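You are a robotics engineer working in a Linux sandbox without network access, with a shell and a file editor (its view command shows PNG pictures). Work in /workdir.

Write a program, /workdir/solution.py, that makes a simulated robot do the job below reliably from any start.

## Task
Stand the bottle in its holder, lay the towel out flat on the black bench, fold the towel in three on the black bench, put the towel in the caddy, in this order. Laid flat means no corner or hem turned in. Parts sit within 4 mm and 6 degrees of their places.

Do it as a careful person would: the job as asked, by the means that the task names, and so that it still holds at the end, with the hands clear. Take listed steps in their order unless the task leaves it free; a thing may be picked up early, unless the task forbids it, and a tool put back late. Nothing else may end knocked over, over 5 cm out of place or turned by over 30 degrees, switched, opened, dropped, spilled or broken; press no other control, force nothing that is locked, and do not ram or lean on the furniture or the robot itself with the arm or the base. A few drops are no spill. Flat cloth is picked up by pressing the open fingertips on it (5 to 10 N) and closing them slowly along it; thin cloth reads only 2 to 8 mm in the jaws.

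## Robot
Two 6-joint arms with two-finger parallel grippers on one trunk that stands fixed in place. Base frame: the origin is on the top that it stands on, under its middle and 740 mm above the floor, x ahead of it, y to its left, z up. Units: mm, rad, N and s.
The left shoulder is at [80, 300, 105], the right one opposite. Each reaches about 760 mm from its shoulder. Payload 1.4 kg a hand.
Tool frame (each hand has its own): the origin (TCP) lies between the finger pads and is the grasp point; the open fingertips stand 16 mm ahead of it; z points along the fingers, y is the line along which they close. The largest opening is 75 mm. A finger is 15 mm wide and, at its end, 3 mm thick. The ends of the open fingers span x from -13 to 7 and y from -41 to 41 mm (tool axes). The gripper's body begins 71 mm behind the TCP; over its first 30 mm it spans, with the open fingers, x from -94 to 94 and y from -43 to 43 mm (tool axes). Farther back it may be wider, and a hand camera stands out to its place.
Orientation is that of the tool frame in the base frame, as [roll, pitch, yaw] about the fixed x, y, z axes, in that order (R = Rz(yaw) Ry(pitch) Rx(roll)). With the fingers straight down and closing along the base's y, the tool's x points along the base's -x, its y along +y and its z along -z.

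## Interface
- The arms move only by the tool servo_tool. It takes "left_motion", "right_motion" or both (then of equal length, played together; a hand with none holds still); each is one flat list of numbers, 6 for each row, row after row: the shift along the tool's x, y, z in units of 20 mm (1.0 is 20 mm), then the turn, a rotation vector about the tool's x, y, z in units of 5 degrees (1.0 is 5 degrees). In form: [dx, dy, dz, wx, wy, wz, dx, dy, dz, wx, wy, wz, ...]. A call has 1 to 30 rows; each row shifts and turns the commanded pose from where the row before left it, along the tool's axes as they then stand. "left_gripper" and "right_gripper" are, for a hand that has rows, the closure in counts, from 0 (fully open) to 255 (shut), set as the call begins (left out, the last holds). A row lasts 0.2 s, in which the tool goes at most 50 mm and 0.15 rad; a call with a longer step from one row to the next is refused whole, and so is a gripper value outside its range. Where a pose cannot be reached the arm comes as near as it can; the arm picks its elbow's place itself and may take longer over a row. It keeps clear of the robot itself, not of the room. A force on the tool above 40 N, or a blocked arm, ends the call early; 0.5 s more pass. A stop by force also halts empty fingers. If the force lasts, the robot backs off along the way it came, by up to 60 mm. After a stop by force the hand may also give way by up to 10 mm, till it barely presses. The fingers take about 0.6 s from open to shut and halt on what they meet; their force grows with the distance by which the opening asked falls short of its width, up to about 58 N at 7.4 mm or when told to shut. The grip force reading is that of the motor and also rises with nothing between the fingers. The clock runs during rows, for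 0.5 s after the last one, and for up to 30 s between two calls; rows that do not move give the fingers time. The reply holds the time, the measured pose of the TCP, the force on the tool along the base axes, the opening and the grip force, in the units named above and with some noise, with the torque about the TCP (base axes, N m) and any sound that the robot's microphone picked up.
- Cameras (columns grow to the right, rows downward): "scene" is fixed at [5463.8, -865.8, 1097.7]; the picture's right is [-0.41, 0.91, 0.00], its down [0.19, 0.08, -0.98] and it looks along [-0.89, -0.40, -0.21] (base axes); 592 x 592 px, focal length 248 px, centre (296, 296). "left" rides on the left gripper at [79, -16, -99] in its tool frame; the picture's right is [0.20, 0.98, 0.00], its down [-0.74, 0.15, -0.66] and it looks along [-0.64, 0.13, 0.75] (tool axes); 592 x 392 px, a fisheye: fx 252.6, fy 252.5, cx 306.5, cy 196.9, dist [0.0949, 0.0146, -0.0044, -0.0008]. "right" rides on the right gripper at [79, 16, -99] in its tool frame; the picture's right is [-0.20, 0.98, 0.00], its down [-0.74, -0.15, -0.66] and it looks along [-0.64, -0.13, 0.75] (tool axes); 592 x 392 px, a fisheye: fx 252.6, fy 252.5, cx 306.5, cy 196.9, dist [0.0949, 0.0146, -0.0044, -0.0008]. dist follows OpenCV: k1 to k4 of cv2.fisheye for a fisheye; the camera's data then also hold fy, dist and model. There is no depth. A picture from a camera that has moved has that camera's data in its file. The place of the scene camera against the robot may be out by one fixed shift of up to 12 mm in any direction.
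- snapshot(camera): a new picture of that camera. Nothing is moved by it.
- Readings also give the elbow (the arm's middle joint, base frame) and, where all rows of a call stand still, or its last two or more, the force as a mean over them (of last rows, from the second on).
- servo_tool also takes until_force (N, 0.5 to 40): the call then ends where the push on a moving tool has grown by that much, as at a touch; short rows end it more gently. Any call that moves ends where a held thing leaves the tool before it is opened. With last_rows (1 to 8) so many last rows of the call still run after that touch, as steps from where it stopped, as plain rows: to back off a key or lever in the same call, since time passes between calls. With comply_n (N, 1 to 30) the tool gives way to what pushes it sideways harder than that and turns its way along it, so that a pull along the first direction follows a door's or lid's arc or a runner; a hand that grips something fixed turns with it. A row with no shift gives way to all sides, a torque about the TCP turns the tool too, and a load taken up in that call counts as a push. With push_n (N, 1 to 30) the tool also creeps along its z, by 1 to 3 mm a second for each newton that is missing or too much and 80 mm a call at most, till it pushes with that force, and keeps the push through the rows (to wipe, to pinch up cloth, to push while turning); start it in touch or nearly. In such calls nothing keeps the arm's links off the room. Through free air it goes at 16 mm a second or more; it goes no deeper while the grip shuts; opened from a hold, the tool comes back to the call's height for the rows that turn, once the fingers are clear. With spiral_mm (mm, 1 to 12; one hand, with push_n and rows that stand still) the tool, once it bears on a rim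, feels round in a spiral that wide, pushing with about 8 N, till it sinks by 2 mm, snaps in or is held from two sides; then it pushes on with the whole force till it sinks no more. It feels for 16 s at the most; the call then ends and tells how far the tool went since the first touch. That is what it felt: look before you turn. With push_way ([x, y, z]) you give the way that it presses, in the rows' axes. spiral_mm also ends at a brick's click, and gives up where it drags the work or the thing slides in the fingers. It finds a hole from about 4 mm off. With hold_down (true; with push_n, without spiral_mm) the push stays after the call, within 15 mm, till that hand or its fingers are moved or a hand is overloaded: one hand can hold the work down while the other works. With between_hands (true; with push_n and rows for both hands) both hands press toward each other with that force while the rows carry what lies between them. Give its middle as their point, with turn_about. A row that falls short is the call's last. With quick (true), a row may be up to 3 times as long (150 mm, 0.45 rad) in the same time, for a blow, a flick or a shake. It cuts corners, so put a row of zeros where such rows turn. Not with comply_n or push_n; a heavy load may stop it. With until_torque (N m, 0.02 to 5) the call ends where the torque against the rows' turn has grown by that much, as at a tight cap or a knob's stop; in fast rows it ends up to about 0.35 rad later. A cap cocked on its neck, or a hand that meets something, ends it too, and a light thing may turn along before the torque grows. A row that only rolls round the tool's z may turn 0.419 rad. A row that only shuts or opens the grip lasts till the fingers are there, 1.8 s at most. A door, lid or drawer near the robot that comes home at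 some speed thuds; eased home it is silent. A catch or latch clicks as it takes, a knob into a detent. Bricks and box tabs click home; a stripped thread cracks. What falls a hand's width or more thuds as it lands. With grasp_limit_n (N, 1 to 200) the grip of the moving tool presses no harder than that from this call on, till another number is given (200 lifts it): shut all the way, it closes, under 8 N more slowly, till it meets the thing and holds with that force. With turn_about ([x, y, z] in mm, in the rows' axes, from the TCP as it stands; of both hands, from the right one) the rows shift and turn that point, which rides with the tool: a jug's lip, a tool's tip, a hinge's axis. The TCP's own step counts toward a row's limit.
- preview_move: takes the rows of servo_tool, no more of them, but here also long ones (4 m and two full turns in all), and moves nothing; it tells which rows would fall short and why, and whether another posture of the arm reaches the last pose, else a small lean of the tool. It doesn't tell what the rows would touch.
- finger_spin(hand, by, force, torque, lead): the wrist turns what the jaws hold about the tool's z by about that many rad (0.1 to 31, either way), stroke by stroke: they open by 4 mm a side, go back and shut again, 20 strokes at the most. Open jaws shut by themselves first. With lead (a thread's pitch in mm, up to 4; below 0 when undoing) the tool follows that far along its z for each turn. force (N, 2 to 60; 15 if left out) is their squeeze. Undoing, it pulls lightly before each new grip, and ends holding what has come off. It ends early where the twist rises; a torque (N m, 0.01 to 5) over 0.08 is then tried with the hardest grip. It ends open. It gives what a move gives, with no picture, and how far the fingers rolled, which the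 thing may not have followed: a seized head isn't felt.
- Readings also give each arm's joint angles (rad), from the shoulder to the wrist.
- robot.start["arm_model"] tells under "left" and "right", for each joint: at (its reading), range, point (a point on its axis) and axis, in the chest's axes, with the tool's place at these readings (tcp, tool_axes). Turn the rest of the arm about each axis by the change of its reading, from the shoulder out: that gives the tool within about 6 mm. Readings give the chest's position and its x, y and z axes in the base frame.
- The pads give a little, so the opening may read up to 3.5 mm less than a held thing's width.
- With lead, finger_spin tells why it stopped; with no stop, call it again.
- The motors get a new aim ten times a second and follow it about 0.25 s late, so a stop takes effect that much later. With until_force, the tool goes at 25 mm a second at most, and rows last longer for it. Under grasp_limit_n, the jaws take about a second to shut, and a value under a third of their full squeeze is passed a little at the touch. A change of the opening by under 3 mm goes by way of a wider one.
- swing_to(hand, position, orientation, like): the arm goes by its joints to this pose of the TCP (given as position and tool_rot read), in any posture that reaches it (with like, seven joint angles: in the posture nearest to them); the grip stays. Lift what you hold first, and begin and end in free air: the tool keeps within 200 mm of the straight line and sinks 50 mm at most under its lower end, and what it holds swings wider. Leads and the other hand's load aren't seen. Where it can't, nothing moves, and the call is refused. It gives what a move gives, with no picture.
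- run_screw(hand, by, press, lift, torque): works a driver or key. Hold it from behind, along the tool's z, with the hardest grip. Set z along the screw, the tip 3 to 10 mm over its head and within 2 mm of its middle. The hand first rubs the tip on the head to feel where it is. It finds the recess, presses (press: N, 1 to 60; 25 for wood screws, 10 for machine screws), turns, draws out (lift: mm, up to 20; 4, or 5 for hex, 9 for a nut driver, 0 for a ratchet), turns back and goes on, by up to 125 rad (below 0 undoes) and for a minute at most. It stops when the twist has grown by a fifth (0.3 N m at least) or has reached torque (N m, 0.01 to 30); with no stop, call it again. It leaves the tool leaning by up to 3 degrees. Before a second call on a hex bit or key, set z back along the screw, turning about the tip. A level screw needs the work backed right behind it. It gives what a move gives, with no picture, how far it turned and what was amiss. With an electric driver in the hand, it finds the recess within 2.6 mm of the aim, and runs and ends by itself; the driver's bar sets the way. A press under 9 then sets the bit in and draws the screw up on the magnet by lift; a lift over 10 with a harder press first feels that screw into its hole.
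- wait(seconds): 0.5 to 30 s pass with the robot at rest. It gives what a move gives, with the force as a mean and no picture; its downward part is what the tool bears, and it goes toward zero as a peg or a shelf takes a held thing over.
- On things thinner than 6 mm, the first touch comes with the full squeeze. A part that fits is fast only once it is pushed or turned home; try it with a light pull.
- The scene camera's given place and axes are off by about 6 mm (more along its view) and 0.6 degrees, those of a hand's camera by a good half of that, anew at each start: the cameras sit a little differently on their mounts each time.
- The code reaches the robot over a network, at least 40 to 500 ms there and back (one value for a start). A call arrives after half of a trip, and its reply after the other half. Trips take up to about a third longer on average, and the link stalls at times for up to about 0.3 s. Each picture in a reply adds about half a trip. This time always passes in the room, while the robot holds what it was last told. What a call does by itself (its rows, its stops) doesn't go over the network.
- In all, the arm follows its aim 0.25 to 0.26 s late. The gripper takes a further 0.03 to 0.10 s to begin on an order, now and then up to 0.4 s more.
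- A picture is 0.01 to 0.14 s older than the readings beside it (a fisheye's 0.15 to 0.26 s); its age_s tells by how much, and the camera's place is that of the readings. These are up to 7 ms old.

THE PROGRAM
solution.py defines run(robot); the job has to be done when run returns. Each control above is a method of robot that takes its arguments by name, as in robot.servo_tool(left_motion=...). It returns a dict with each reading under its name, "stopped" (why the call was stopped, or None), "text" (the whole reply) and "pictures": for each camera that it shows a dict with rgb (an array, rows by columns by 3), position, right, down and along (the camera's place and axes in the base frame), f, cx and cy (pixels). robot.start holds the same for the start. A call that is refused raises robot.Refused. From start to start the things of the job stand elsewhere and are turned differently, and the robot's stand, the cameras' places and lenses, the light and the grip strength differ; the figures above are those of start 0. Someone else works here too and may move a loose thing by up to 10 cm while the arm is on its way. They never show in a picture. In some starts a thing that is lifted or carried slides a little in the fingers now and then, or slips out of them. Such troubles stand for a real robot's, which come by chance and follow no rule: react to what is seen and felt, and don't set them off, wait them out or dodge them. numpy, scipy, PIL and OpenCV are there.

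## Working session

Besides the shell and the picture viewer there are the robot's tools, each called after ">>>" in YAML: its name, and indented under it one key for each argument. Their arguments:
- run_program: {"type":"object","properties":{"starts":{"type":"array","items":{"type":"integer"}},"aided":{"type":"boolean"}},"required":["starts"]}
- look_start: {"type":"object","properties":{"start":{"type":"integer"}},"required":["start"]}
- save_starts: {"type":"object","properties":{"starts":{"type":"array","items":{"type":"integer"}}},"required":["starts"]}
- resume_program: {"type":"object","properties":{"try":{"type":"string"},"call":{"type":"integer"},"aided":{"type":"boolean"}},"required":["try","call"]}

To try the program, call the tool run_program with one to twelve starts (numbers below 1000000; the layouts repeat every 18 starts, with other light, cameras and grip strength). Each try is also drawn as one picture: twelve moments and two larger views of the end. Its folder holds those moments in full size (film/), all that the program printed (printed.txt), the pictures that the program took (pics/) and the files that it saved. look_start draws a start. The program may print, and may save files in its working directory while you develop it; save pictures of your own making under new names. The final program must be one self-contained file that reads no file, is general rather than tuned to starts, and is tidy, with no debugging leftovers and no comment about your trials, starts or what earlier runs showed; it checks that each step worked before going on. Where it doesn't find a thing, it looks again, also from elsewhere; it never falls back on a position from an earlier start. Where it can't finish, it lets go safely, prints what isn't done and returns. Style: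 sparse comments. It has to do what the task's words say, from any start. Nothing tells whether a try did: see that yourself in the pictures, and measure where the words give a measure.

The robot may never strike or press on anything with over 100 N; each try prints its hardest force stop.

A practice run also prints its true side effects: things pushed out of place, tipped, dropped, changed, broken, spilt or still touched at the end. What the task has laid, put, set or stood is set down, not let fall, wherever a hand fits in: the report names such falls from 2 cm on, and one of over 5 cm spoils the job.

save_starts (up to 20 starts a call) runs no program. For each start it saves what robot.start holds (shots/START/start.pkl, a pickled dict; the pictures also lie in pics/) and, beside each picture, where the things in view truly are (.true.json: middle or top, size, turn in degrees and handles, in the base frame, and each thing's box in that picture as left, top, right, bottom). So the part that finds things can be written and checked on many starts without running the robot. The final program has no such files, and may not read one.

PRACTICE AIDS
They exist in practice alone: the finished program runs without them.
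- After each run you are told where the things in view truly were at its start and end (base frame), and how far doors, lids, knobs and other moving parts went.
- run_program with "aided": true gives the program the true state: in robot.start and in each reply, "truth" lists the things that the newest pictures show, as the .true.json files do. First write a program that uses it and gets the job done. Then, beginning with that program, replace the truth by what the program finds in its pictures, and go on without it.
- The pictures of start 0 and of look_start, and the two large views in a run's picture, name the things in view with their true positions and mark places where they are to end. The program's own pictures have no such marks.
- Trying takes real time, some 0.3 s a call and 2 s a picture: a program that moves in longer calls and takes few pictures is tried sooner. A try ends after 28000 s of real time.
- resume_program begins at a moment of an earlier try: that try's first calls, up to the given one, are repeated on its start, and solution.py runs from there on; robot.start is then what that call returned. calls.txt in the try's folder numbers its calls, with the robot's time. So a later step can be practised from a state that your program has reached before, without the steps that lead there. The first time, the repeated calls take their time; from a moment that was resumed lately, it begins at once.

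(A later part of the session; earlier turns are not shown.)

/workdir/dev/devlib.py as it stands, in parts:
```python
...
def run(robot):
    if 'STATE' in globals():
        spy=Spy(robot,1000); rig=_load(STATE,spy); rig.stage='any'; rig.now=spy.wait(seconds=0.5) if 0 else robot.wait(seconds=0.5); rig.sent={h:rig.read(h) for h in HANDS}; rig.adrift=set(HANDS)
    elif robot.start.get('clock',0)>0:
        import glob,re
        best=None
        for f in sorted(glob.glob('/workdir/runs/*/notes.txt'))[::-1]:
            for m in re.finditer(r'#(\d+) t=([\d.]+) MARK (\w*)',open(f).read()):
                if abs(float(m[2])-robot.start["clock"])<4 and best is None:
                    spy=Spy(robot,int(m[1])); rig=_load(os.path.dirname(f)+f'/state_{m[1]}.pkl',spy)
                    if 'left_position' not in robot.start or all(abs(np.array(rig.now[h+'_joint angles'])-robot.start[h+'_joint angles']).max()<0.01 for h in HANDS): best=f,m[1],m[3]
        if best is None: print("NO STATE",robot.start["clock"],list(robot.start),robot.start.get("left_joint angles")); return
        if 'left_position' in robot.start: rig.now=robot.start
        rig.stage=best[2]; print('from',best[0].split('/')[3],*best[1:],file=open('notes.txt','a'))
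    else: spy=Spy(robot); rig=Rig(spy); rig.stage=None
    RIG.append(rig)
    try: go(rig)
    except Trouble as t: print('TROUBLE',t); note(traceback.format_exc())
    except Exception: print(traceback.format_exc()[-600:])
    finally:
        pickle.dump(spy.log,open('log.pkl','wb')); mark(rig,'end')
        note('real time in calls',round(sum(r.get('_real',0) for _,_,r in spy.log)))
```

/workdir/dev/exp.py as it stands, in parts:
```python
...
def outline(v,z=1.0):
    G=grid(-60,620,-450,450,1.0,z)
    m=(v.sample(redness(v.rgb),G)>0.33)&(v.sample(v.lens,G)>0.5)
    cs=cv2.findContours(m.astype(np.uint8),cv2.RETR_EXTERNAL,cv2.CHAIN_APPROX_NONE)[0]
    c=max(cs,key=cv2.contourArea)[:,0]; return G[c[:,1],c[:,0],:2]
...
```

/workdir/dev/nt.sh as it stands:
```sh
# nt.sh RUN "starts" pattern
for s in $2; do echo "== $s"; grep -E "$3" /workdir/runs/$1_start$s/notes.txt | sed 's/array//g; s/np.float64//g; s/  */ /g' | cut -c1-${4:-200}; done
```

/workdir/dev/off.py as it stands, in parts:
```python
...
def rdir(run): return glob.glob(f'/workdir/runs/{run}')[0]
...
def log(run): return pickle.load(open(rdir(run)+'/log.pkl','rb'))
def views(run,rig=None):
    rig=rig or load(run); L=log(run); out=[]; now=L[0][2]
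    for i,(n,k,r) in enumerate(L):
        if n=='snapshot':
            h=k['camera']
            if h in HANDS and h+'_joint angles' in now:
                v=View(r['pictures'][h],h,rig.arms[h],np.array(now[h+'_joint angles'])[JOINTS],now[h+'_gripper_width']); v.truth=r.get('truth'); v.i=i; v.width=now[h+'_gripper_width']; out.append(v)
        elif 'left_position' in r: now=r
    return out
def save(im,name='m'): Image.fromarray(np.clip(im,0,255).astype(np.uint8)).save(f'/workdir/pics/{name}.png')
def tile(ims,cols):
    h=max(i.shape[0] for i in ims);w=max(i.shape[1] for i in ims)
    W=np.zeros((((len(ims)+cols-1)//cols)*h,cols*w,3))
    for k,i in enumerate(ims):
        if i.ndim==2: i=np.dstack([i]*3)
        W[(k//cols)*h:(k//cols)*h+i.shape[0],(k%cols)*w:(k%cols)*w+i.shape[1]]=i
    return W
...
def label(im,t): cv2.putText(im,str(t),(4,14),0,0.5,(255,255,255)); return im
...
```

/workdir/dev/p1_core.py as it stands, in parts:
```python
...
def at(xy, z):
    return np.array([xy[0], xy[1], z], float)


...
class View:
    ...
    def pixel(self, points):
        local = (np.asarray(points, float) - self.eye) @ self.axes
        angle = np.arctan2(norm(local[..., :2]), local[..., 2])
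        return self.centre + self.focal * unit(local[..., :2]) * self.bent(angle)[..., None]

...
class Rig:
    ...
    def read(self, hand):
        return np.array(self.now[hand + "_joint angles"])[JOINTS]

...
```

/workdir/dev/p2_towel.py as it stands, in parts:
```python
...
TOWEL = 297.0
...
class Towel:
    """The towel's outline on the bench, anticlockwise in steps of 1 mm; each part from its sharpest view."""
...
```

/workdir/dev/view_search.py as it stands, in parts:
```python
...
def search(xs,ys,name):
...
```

View /workdir/pics/a.png

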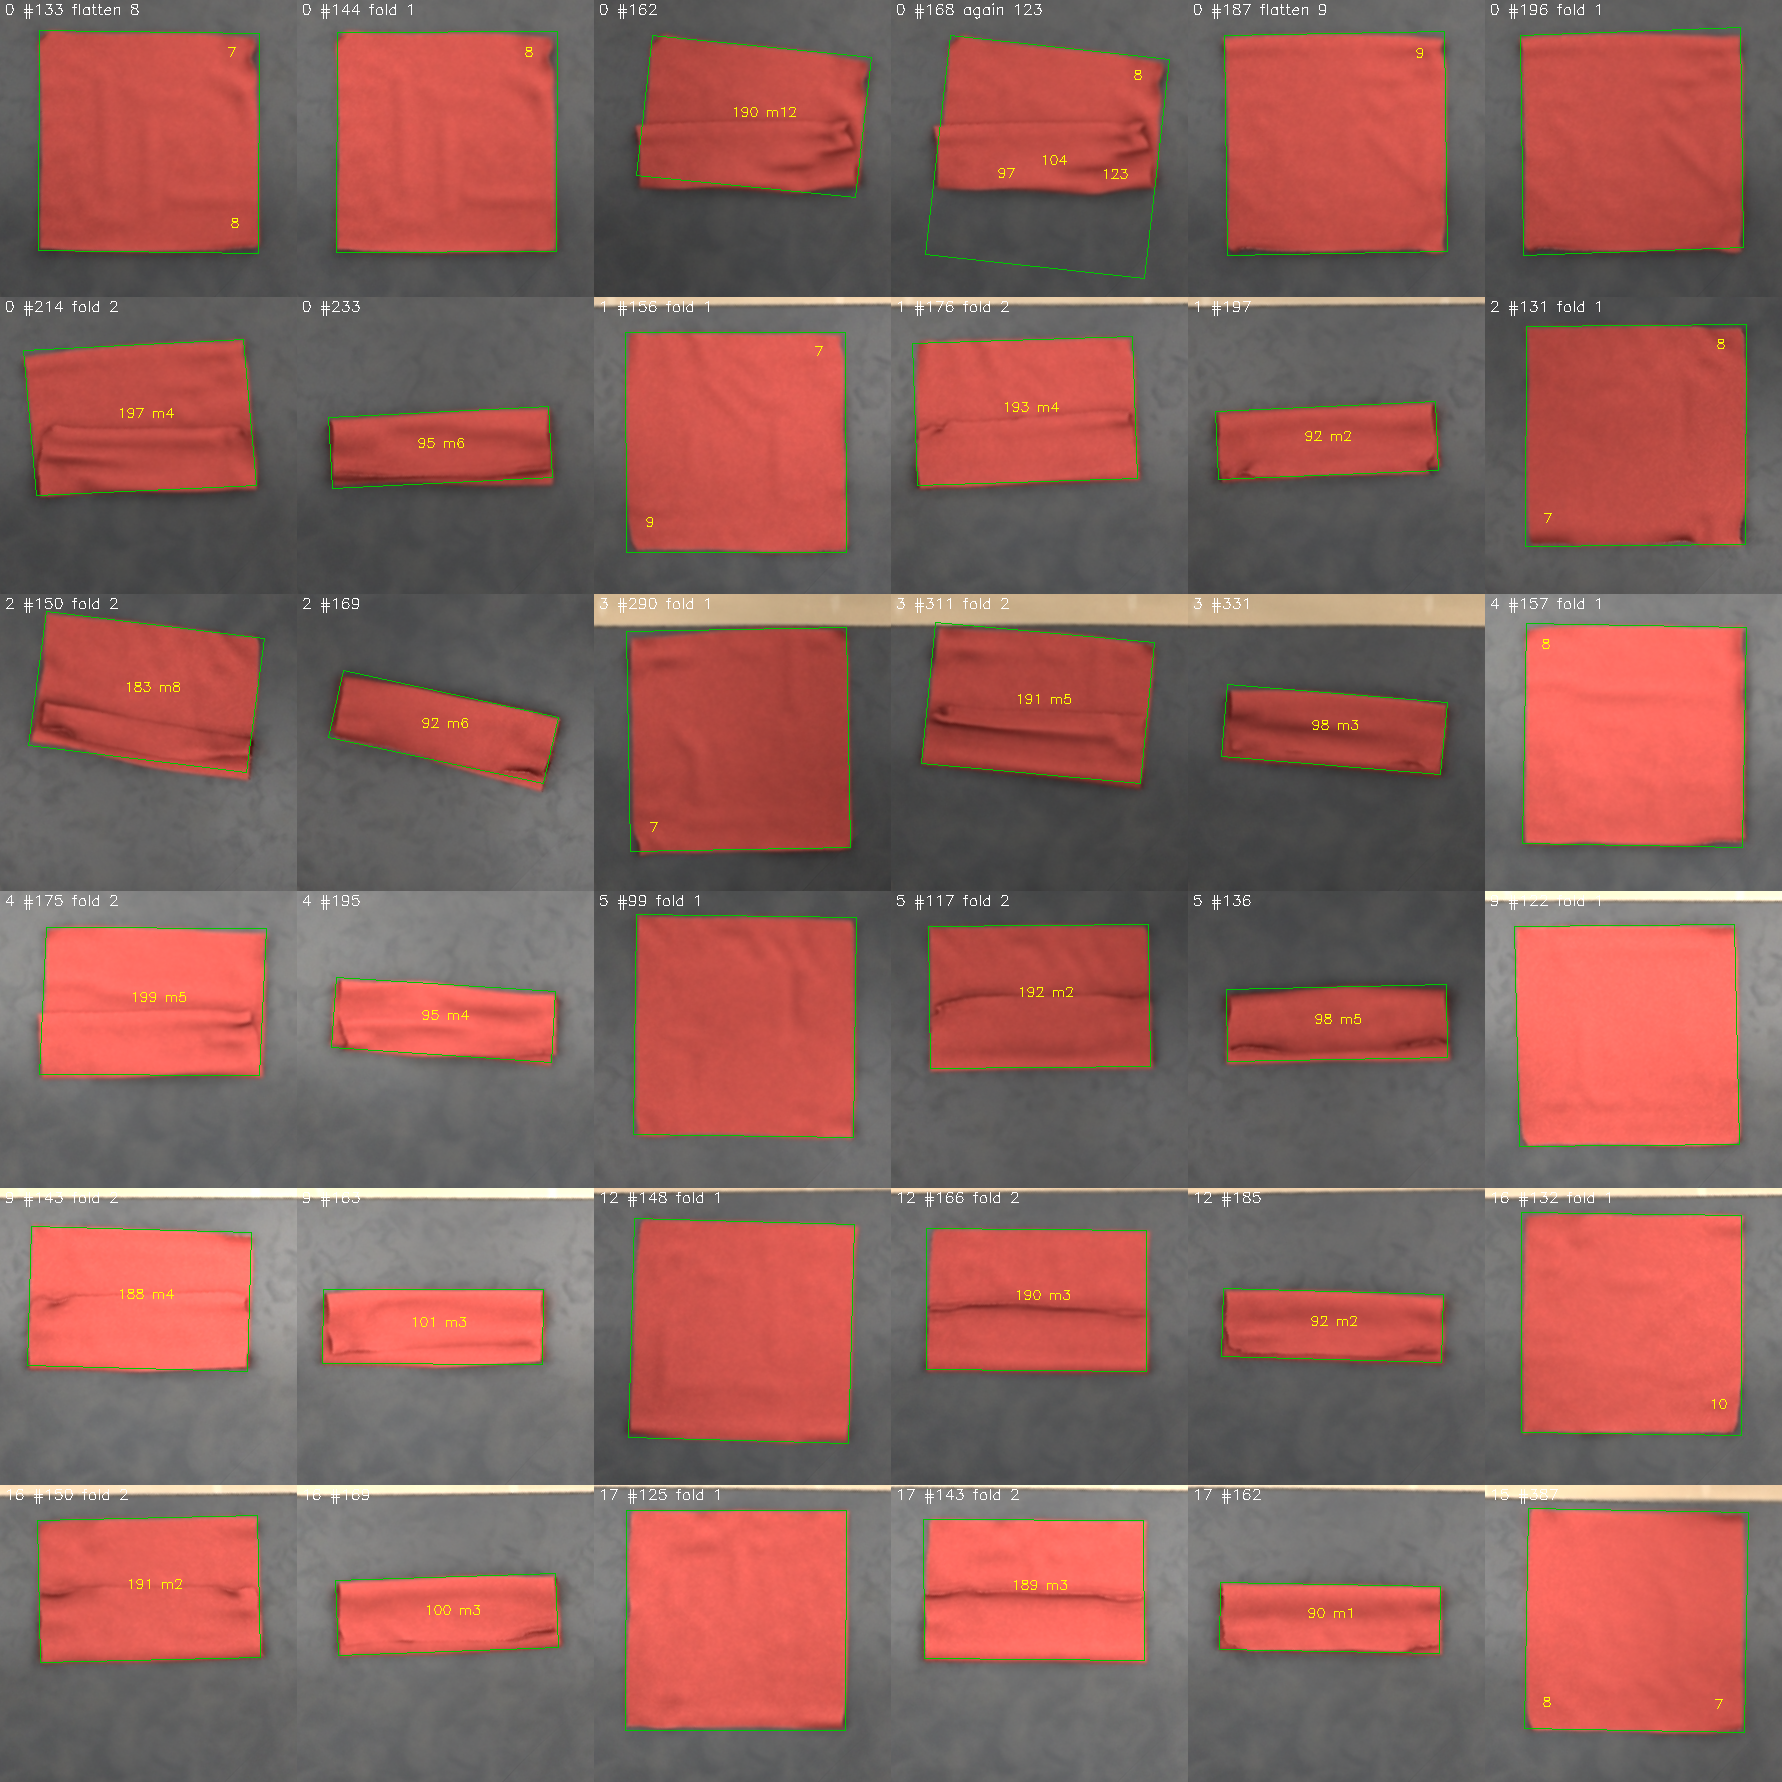

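View /workdir/pics/m.png

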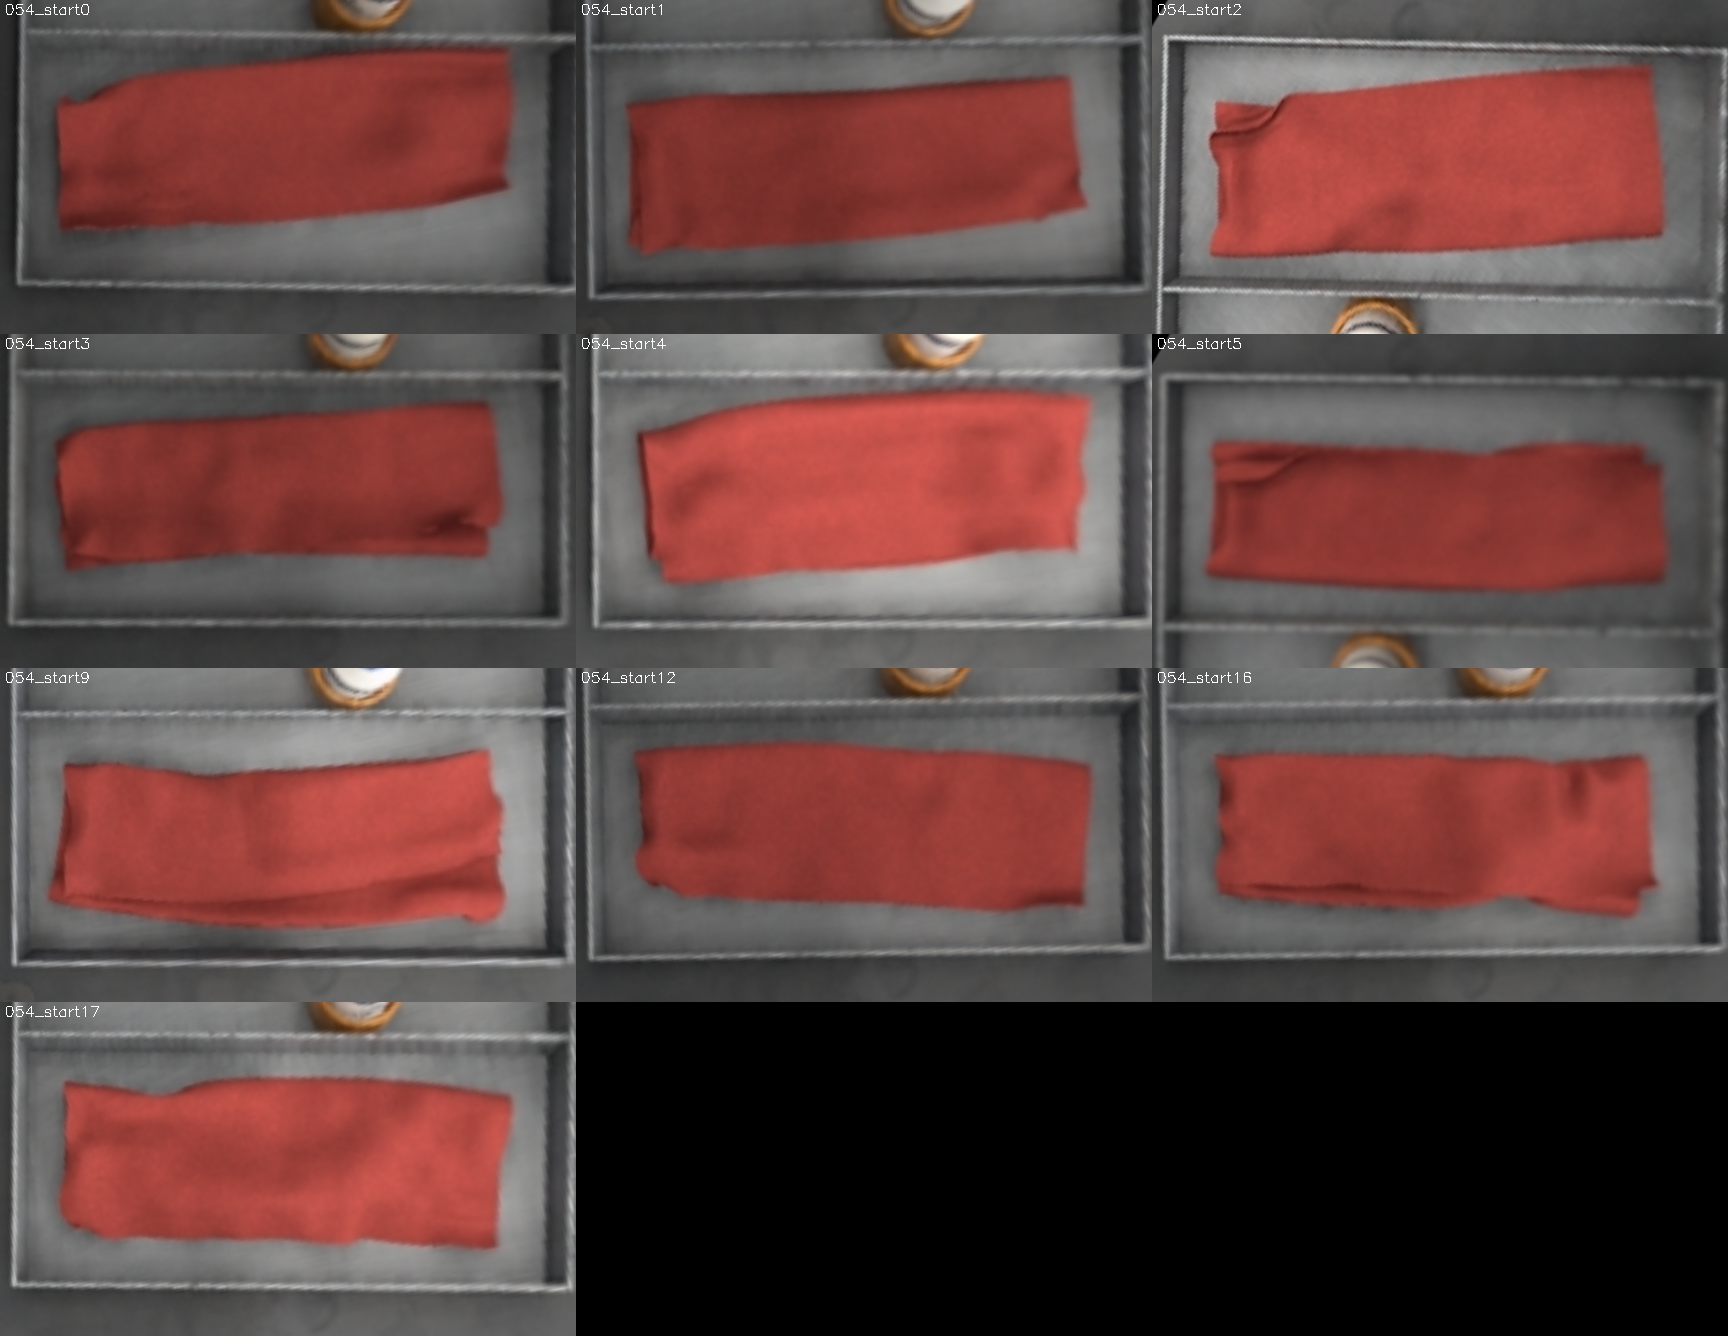

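```bash
cd /workdir/dev; cat > q.py <<'EOF'
from off import *
import re
ims=[]
for s in (0,2,3,4,1,5,12,17):
    run=f'054_start{s}'; txt=open(rdir(run)+'/notes.txt').read(); L=log(run)
    a=txt.index('ACT fold 1'); seg=txt[a:]
    calls=[int(m[1]) for m in re.finditer(r'#(\d+) t=\S+ shift',seg)][:2]
    print(s,re.search(r'pinched.*',seg)[0],re.findall(r'shift (.*)',seg)[:2],re.search(r'over TOWEL(.*?)open',seg)[1],re.search(r'look TOWEL(.*?)open',seg)[1])
    for c in calls:
        n,k,r=L[c]; ims.append(label(np.ascontiguousarray(r['pictures'][k['camera']]['rgb'][20:300,80:520]),f'{s} {k["camera"]}'))
save(tile(ims,4))
EOF
python3 q.py
```

```text
0 pinched [2.9, 2.0] ['71 -6.1', '61 -24.2']  [[304, 153, 19], [433, 122, 11], [406, -160, 13], [284, -142, 22]]   [[316, 150, 5], [432, 122, 11], [406, -160, 11], [327, -140, 13]] 
2 pinched [1.9, 2.1] ['60 -2.2', '62 -8.5']  [[448, 153, 1], [433, -135, 9], [302, -141, 8], [309, 145, 19]]   [[460, 147, 1], [431, -136, 9], [274, -134, 6], [305, 153, 21]] 
3 pinched [2.8, 1.8] ['61 -4.2', '61 -8.5']  [[293, -140, 20], [278, 141, 20], [416, 147, 1], [409, -145, 10]]   [[312, -139, 3], [325, 141, 8], [431, 137, 1], [404, -148, 11]] 
4 pinched [1.8, 2.5] ['60 3.4', '61 -9.3']  [[313, 151, 19], [430, 137, 12], [427, -156, 8], [301, -140, 24]]   [[319, 149, 3], [430, 137, 12], [427, -157, 7], [324, -138, 13]] 
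1 pinched [2.1, 1.7] ['61 -10.5', '61 2.5']  [[312, -138, 18], [302, 149, 13], [435, 156, 1], [437, -131, 3]]   [[339, -127, 5], [318, 149, 3], [435, 156, 1], [437, -129, 3]] 
5 pinched [2.1, 2.5] ['60 -13.9', '61 -8.7']  [[450, 148, 5], [452, -142, 9], [315, -150, 11], [317, 141, 20]]   [[450, 148, 5], [452, -142, 9], [360, -148, 15], [343, 141, 10]] 
12 pinched [2.3, 2.2] ['61 -9.7', '60 -8.3']  [[429, -157, 1], [434, 131, 1], [300, 136, 12], [290, -153, 6]]   [[429, -157, 1], [434, 131, 1], [328, 142, 17], [318, -154, 16]] 
17 pinched [2.0, 2.4] ['61 -7.4', '61 -9.1']  [[442, -141, 1], [440, 148, 1], [302, 150, 11], [303, -138, 13]]   [[442, -141, 1], [440, 148, 1], [340, 157, 15], [338, -138, 17]] 
```

View /workdir/pics/m.png

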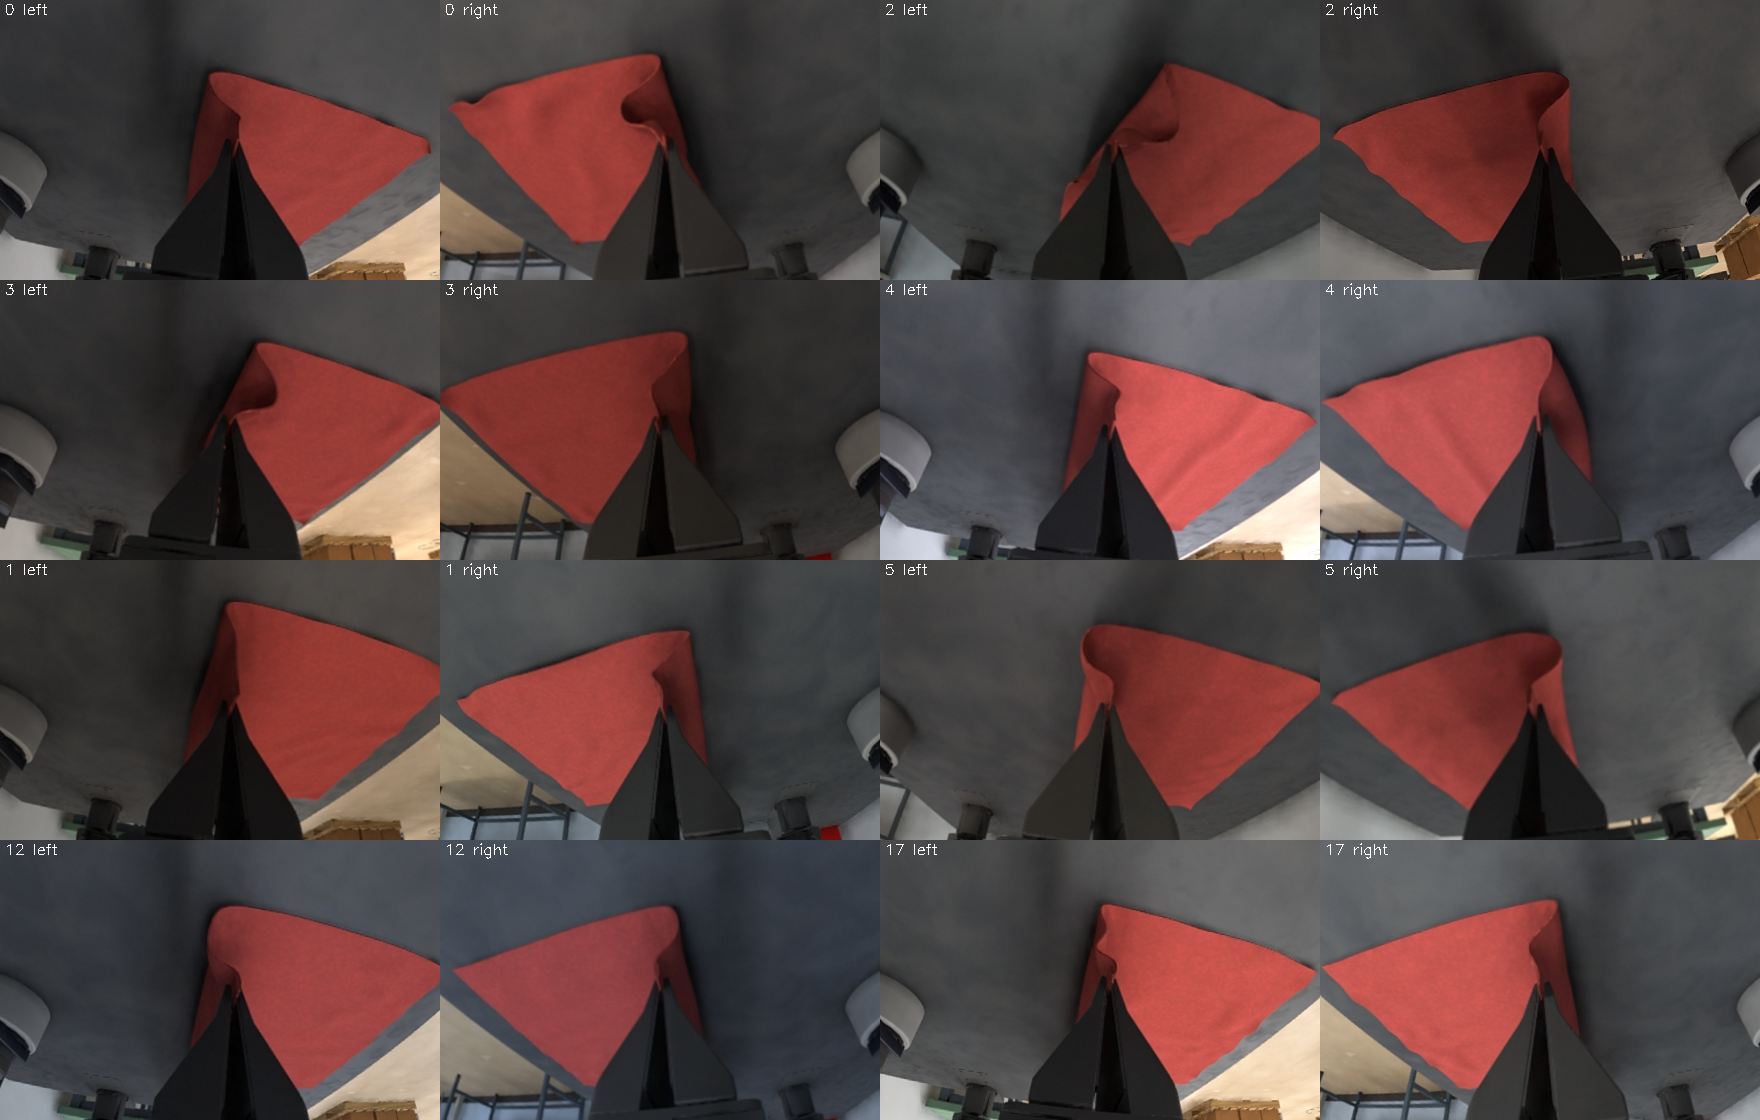

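```bash
cd /workdir/dev; head -22 ../runs/054_start7/notes.txt | cut -c1-330; sh nt.sh 054 15 "corner" | sed -n 5,14p; cat > q.py <<'EOF'
from off import *
import re
run='054_start15'; txt=open(rdir(run)+'/notes.txt').read(); seg=txt[txt.index('ACT fold 1'):]
V={v.i:v for v in views(run)}
ims=[]
for m in list(re.finditer(r'#(\d+) t=\S+ corner (\w+) \[(.*?)\] (.*)',seg))[:2]:
    v=V[int(m[1])]; c=np.array(m[3].split(),float); T=Towel([v])
    im=np.ascontiguousarray(v.raw.copy())
    for p,h in zip(T.outline[::3],T.hidden[::3]): cv2.circle(im,tuple(v.pixel(at(p,1.5)).astype(int)),1,(255,255,0) if h else (0,255,0))
    cv2.circle(im,tuple(v.pixel(at(c,1.5)).astype(int)),4,(0,255,255)); ims.append(im); print(m[0], v.eye)
save(tile(ims,2))
EOF
python3 q.py
```

```text
#23 t=43.9 MARK surveyed
#26 t=55.5 grip right [121.9  45. ] [ 52.7 -85.6   0. ]
#35 t=69.2    [stopped] stopped in row 4 (right hand): the held thing left the tool; the commanded pose is now the measured one
#43 t=89.4 grip right [109.5  45. ] [ 42.5 -78.9   0. ]
#46 t=93.9    [short] right hand out of reach, approached as far as the arm can: row 1 (row 1: the arm would meet the robot's body; short by 13.0 mm and 0.0 rad)
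#57 t=119.7 grip right [109.1  45. ] [ 44.  -81.4   0. ]
#60 t=124.2    [short] right hand out of reach, approached as far as the arm can: row 1 (row 1: the arm would meet the robot's body; short by 17.0 mm and 0.0 rad)
#68 t=142.8 grip right [109.2  45. ] [ 43.6 -79.2   0. ]
#71 t=147.3    [short] right hand out of reach, approached as far as the arm can: row 1 (row 1: the arm would meet the robot's body; short by 16.0 mm and 0.0 rad)
#79 t=165.8 grip right [109.4  45. ] [ 43.1 -79.4   0. ]
#82 t=170.3    [short] right hand out of reach, approached as far as the arm can: row 1 (row 1: the arm would meet the robot's body; short by 13.0 mm and 0.0 rad)
#90 t=188.7 grip right [109.3  45. ] [ 43.3 -79.2   0. ]
#93 t=193.2    [short] right hand out of reach, approached as far as the arm can: row 1 (row 1: the arm would meet the robot's body; short by 14.0 mm and 0.0 rad)
#101 t=211.9 grip right [109.3  45. ] [ 43.1 -79.1   0. ]
#104 t=216.4    [short] right hand out of reach, approached as far as the arm can: row 1 (row 1: the arm would meet the robot's body; short by 11.0 mm and 0.0 rad)
#112 t=235.0 grip right [109.3  45. ] [ 43.4 -79.3   0. ]
#115 t=239.5    [short] right hand out of reach, approached as far as the arm can: row 1 (row 1: the arm would meet the robot's body; short by 12.0 mm and 0.0 rad)
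#123 t=258.1 grip right [109.1  45. ] [ 44. -79.   0.]
#126 t=262.7    [short] right hand out of reach, approached as far as the arm can: row 1 (row 1: the arm would meet the robot's body; short by 12.0 mm and 0.0 rad)
#134 t=281.2 grip right [109.1  45. ] [ 44.  -78.9   0. ]
#137 t=285.8    [short] right hand out of reach, approached as far as the arm can: row 1 (row 1: the arm would meet the robot's body; short by 10.0 mm and 0.0 rad)
#140 t=294.9 Traceback (most recent call last):
#75 t=162.4 corner right [ 454. -120.5] [ 442.7 -106.9]
#116 t=268.0 corner left [165. 138.8] [167.8 136.7]
#117 t=268.0 corner right [ 163. -144.8] None
#129 t=298.4 corner left [164. 137.8] [168.3 137.6]
#130 t=298.4 corner right [ 163.4 -145.2] None
#142 t=328.8 corner left [163.8 137.6] [167.5 137.5]
#143 t=328.8 corner right [ 161.4 -144.2] None
#155 t=359.4 corner left [164.6 138. ] [167.6 137.5]
#156 t=359.4 corner right [ 162.2 -144.1] None
#194 t=449.9 corner left [164.4 138. ] [167.2 136.4]
#116 t=268.0 corner left [165.  138.8] [167.8 136.7] [158.7 224.7 181.4]
#117 t=268.0 corner right [ 163.  -144.8] None [ 151.2 -223.8  170. ]
```

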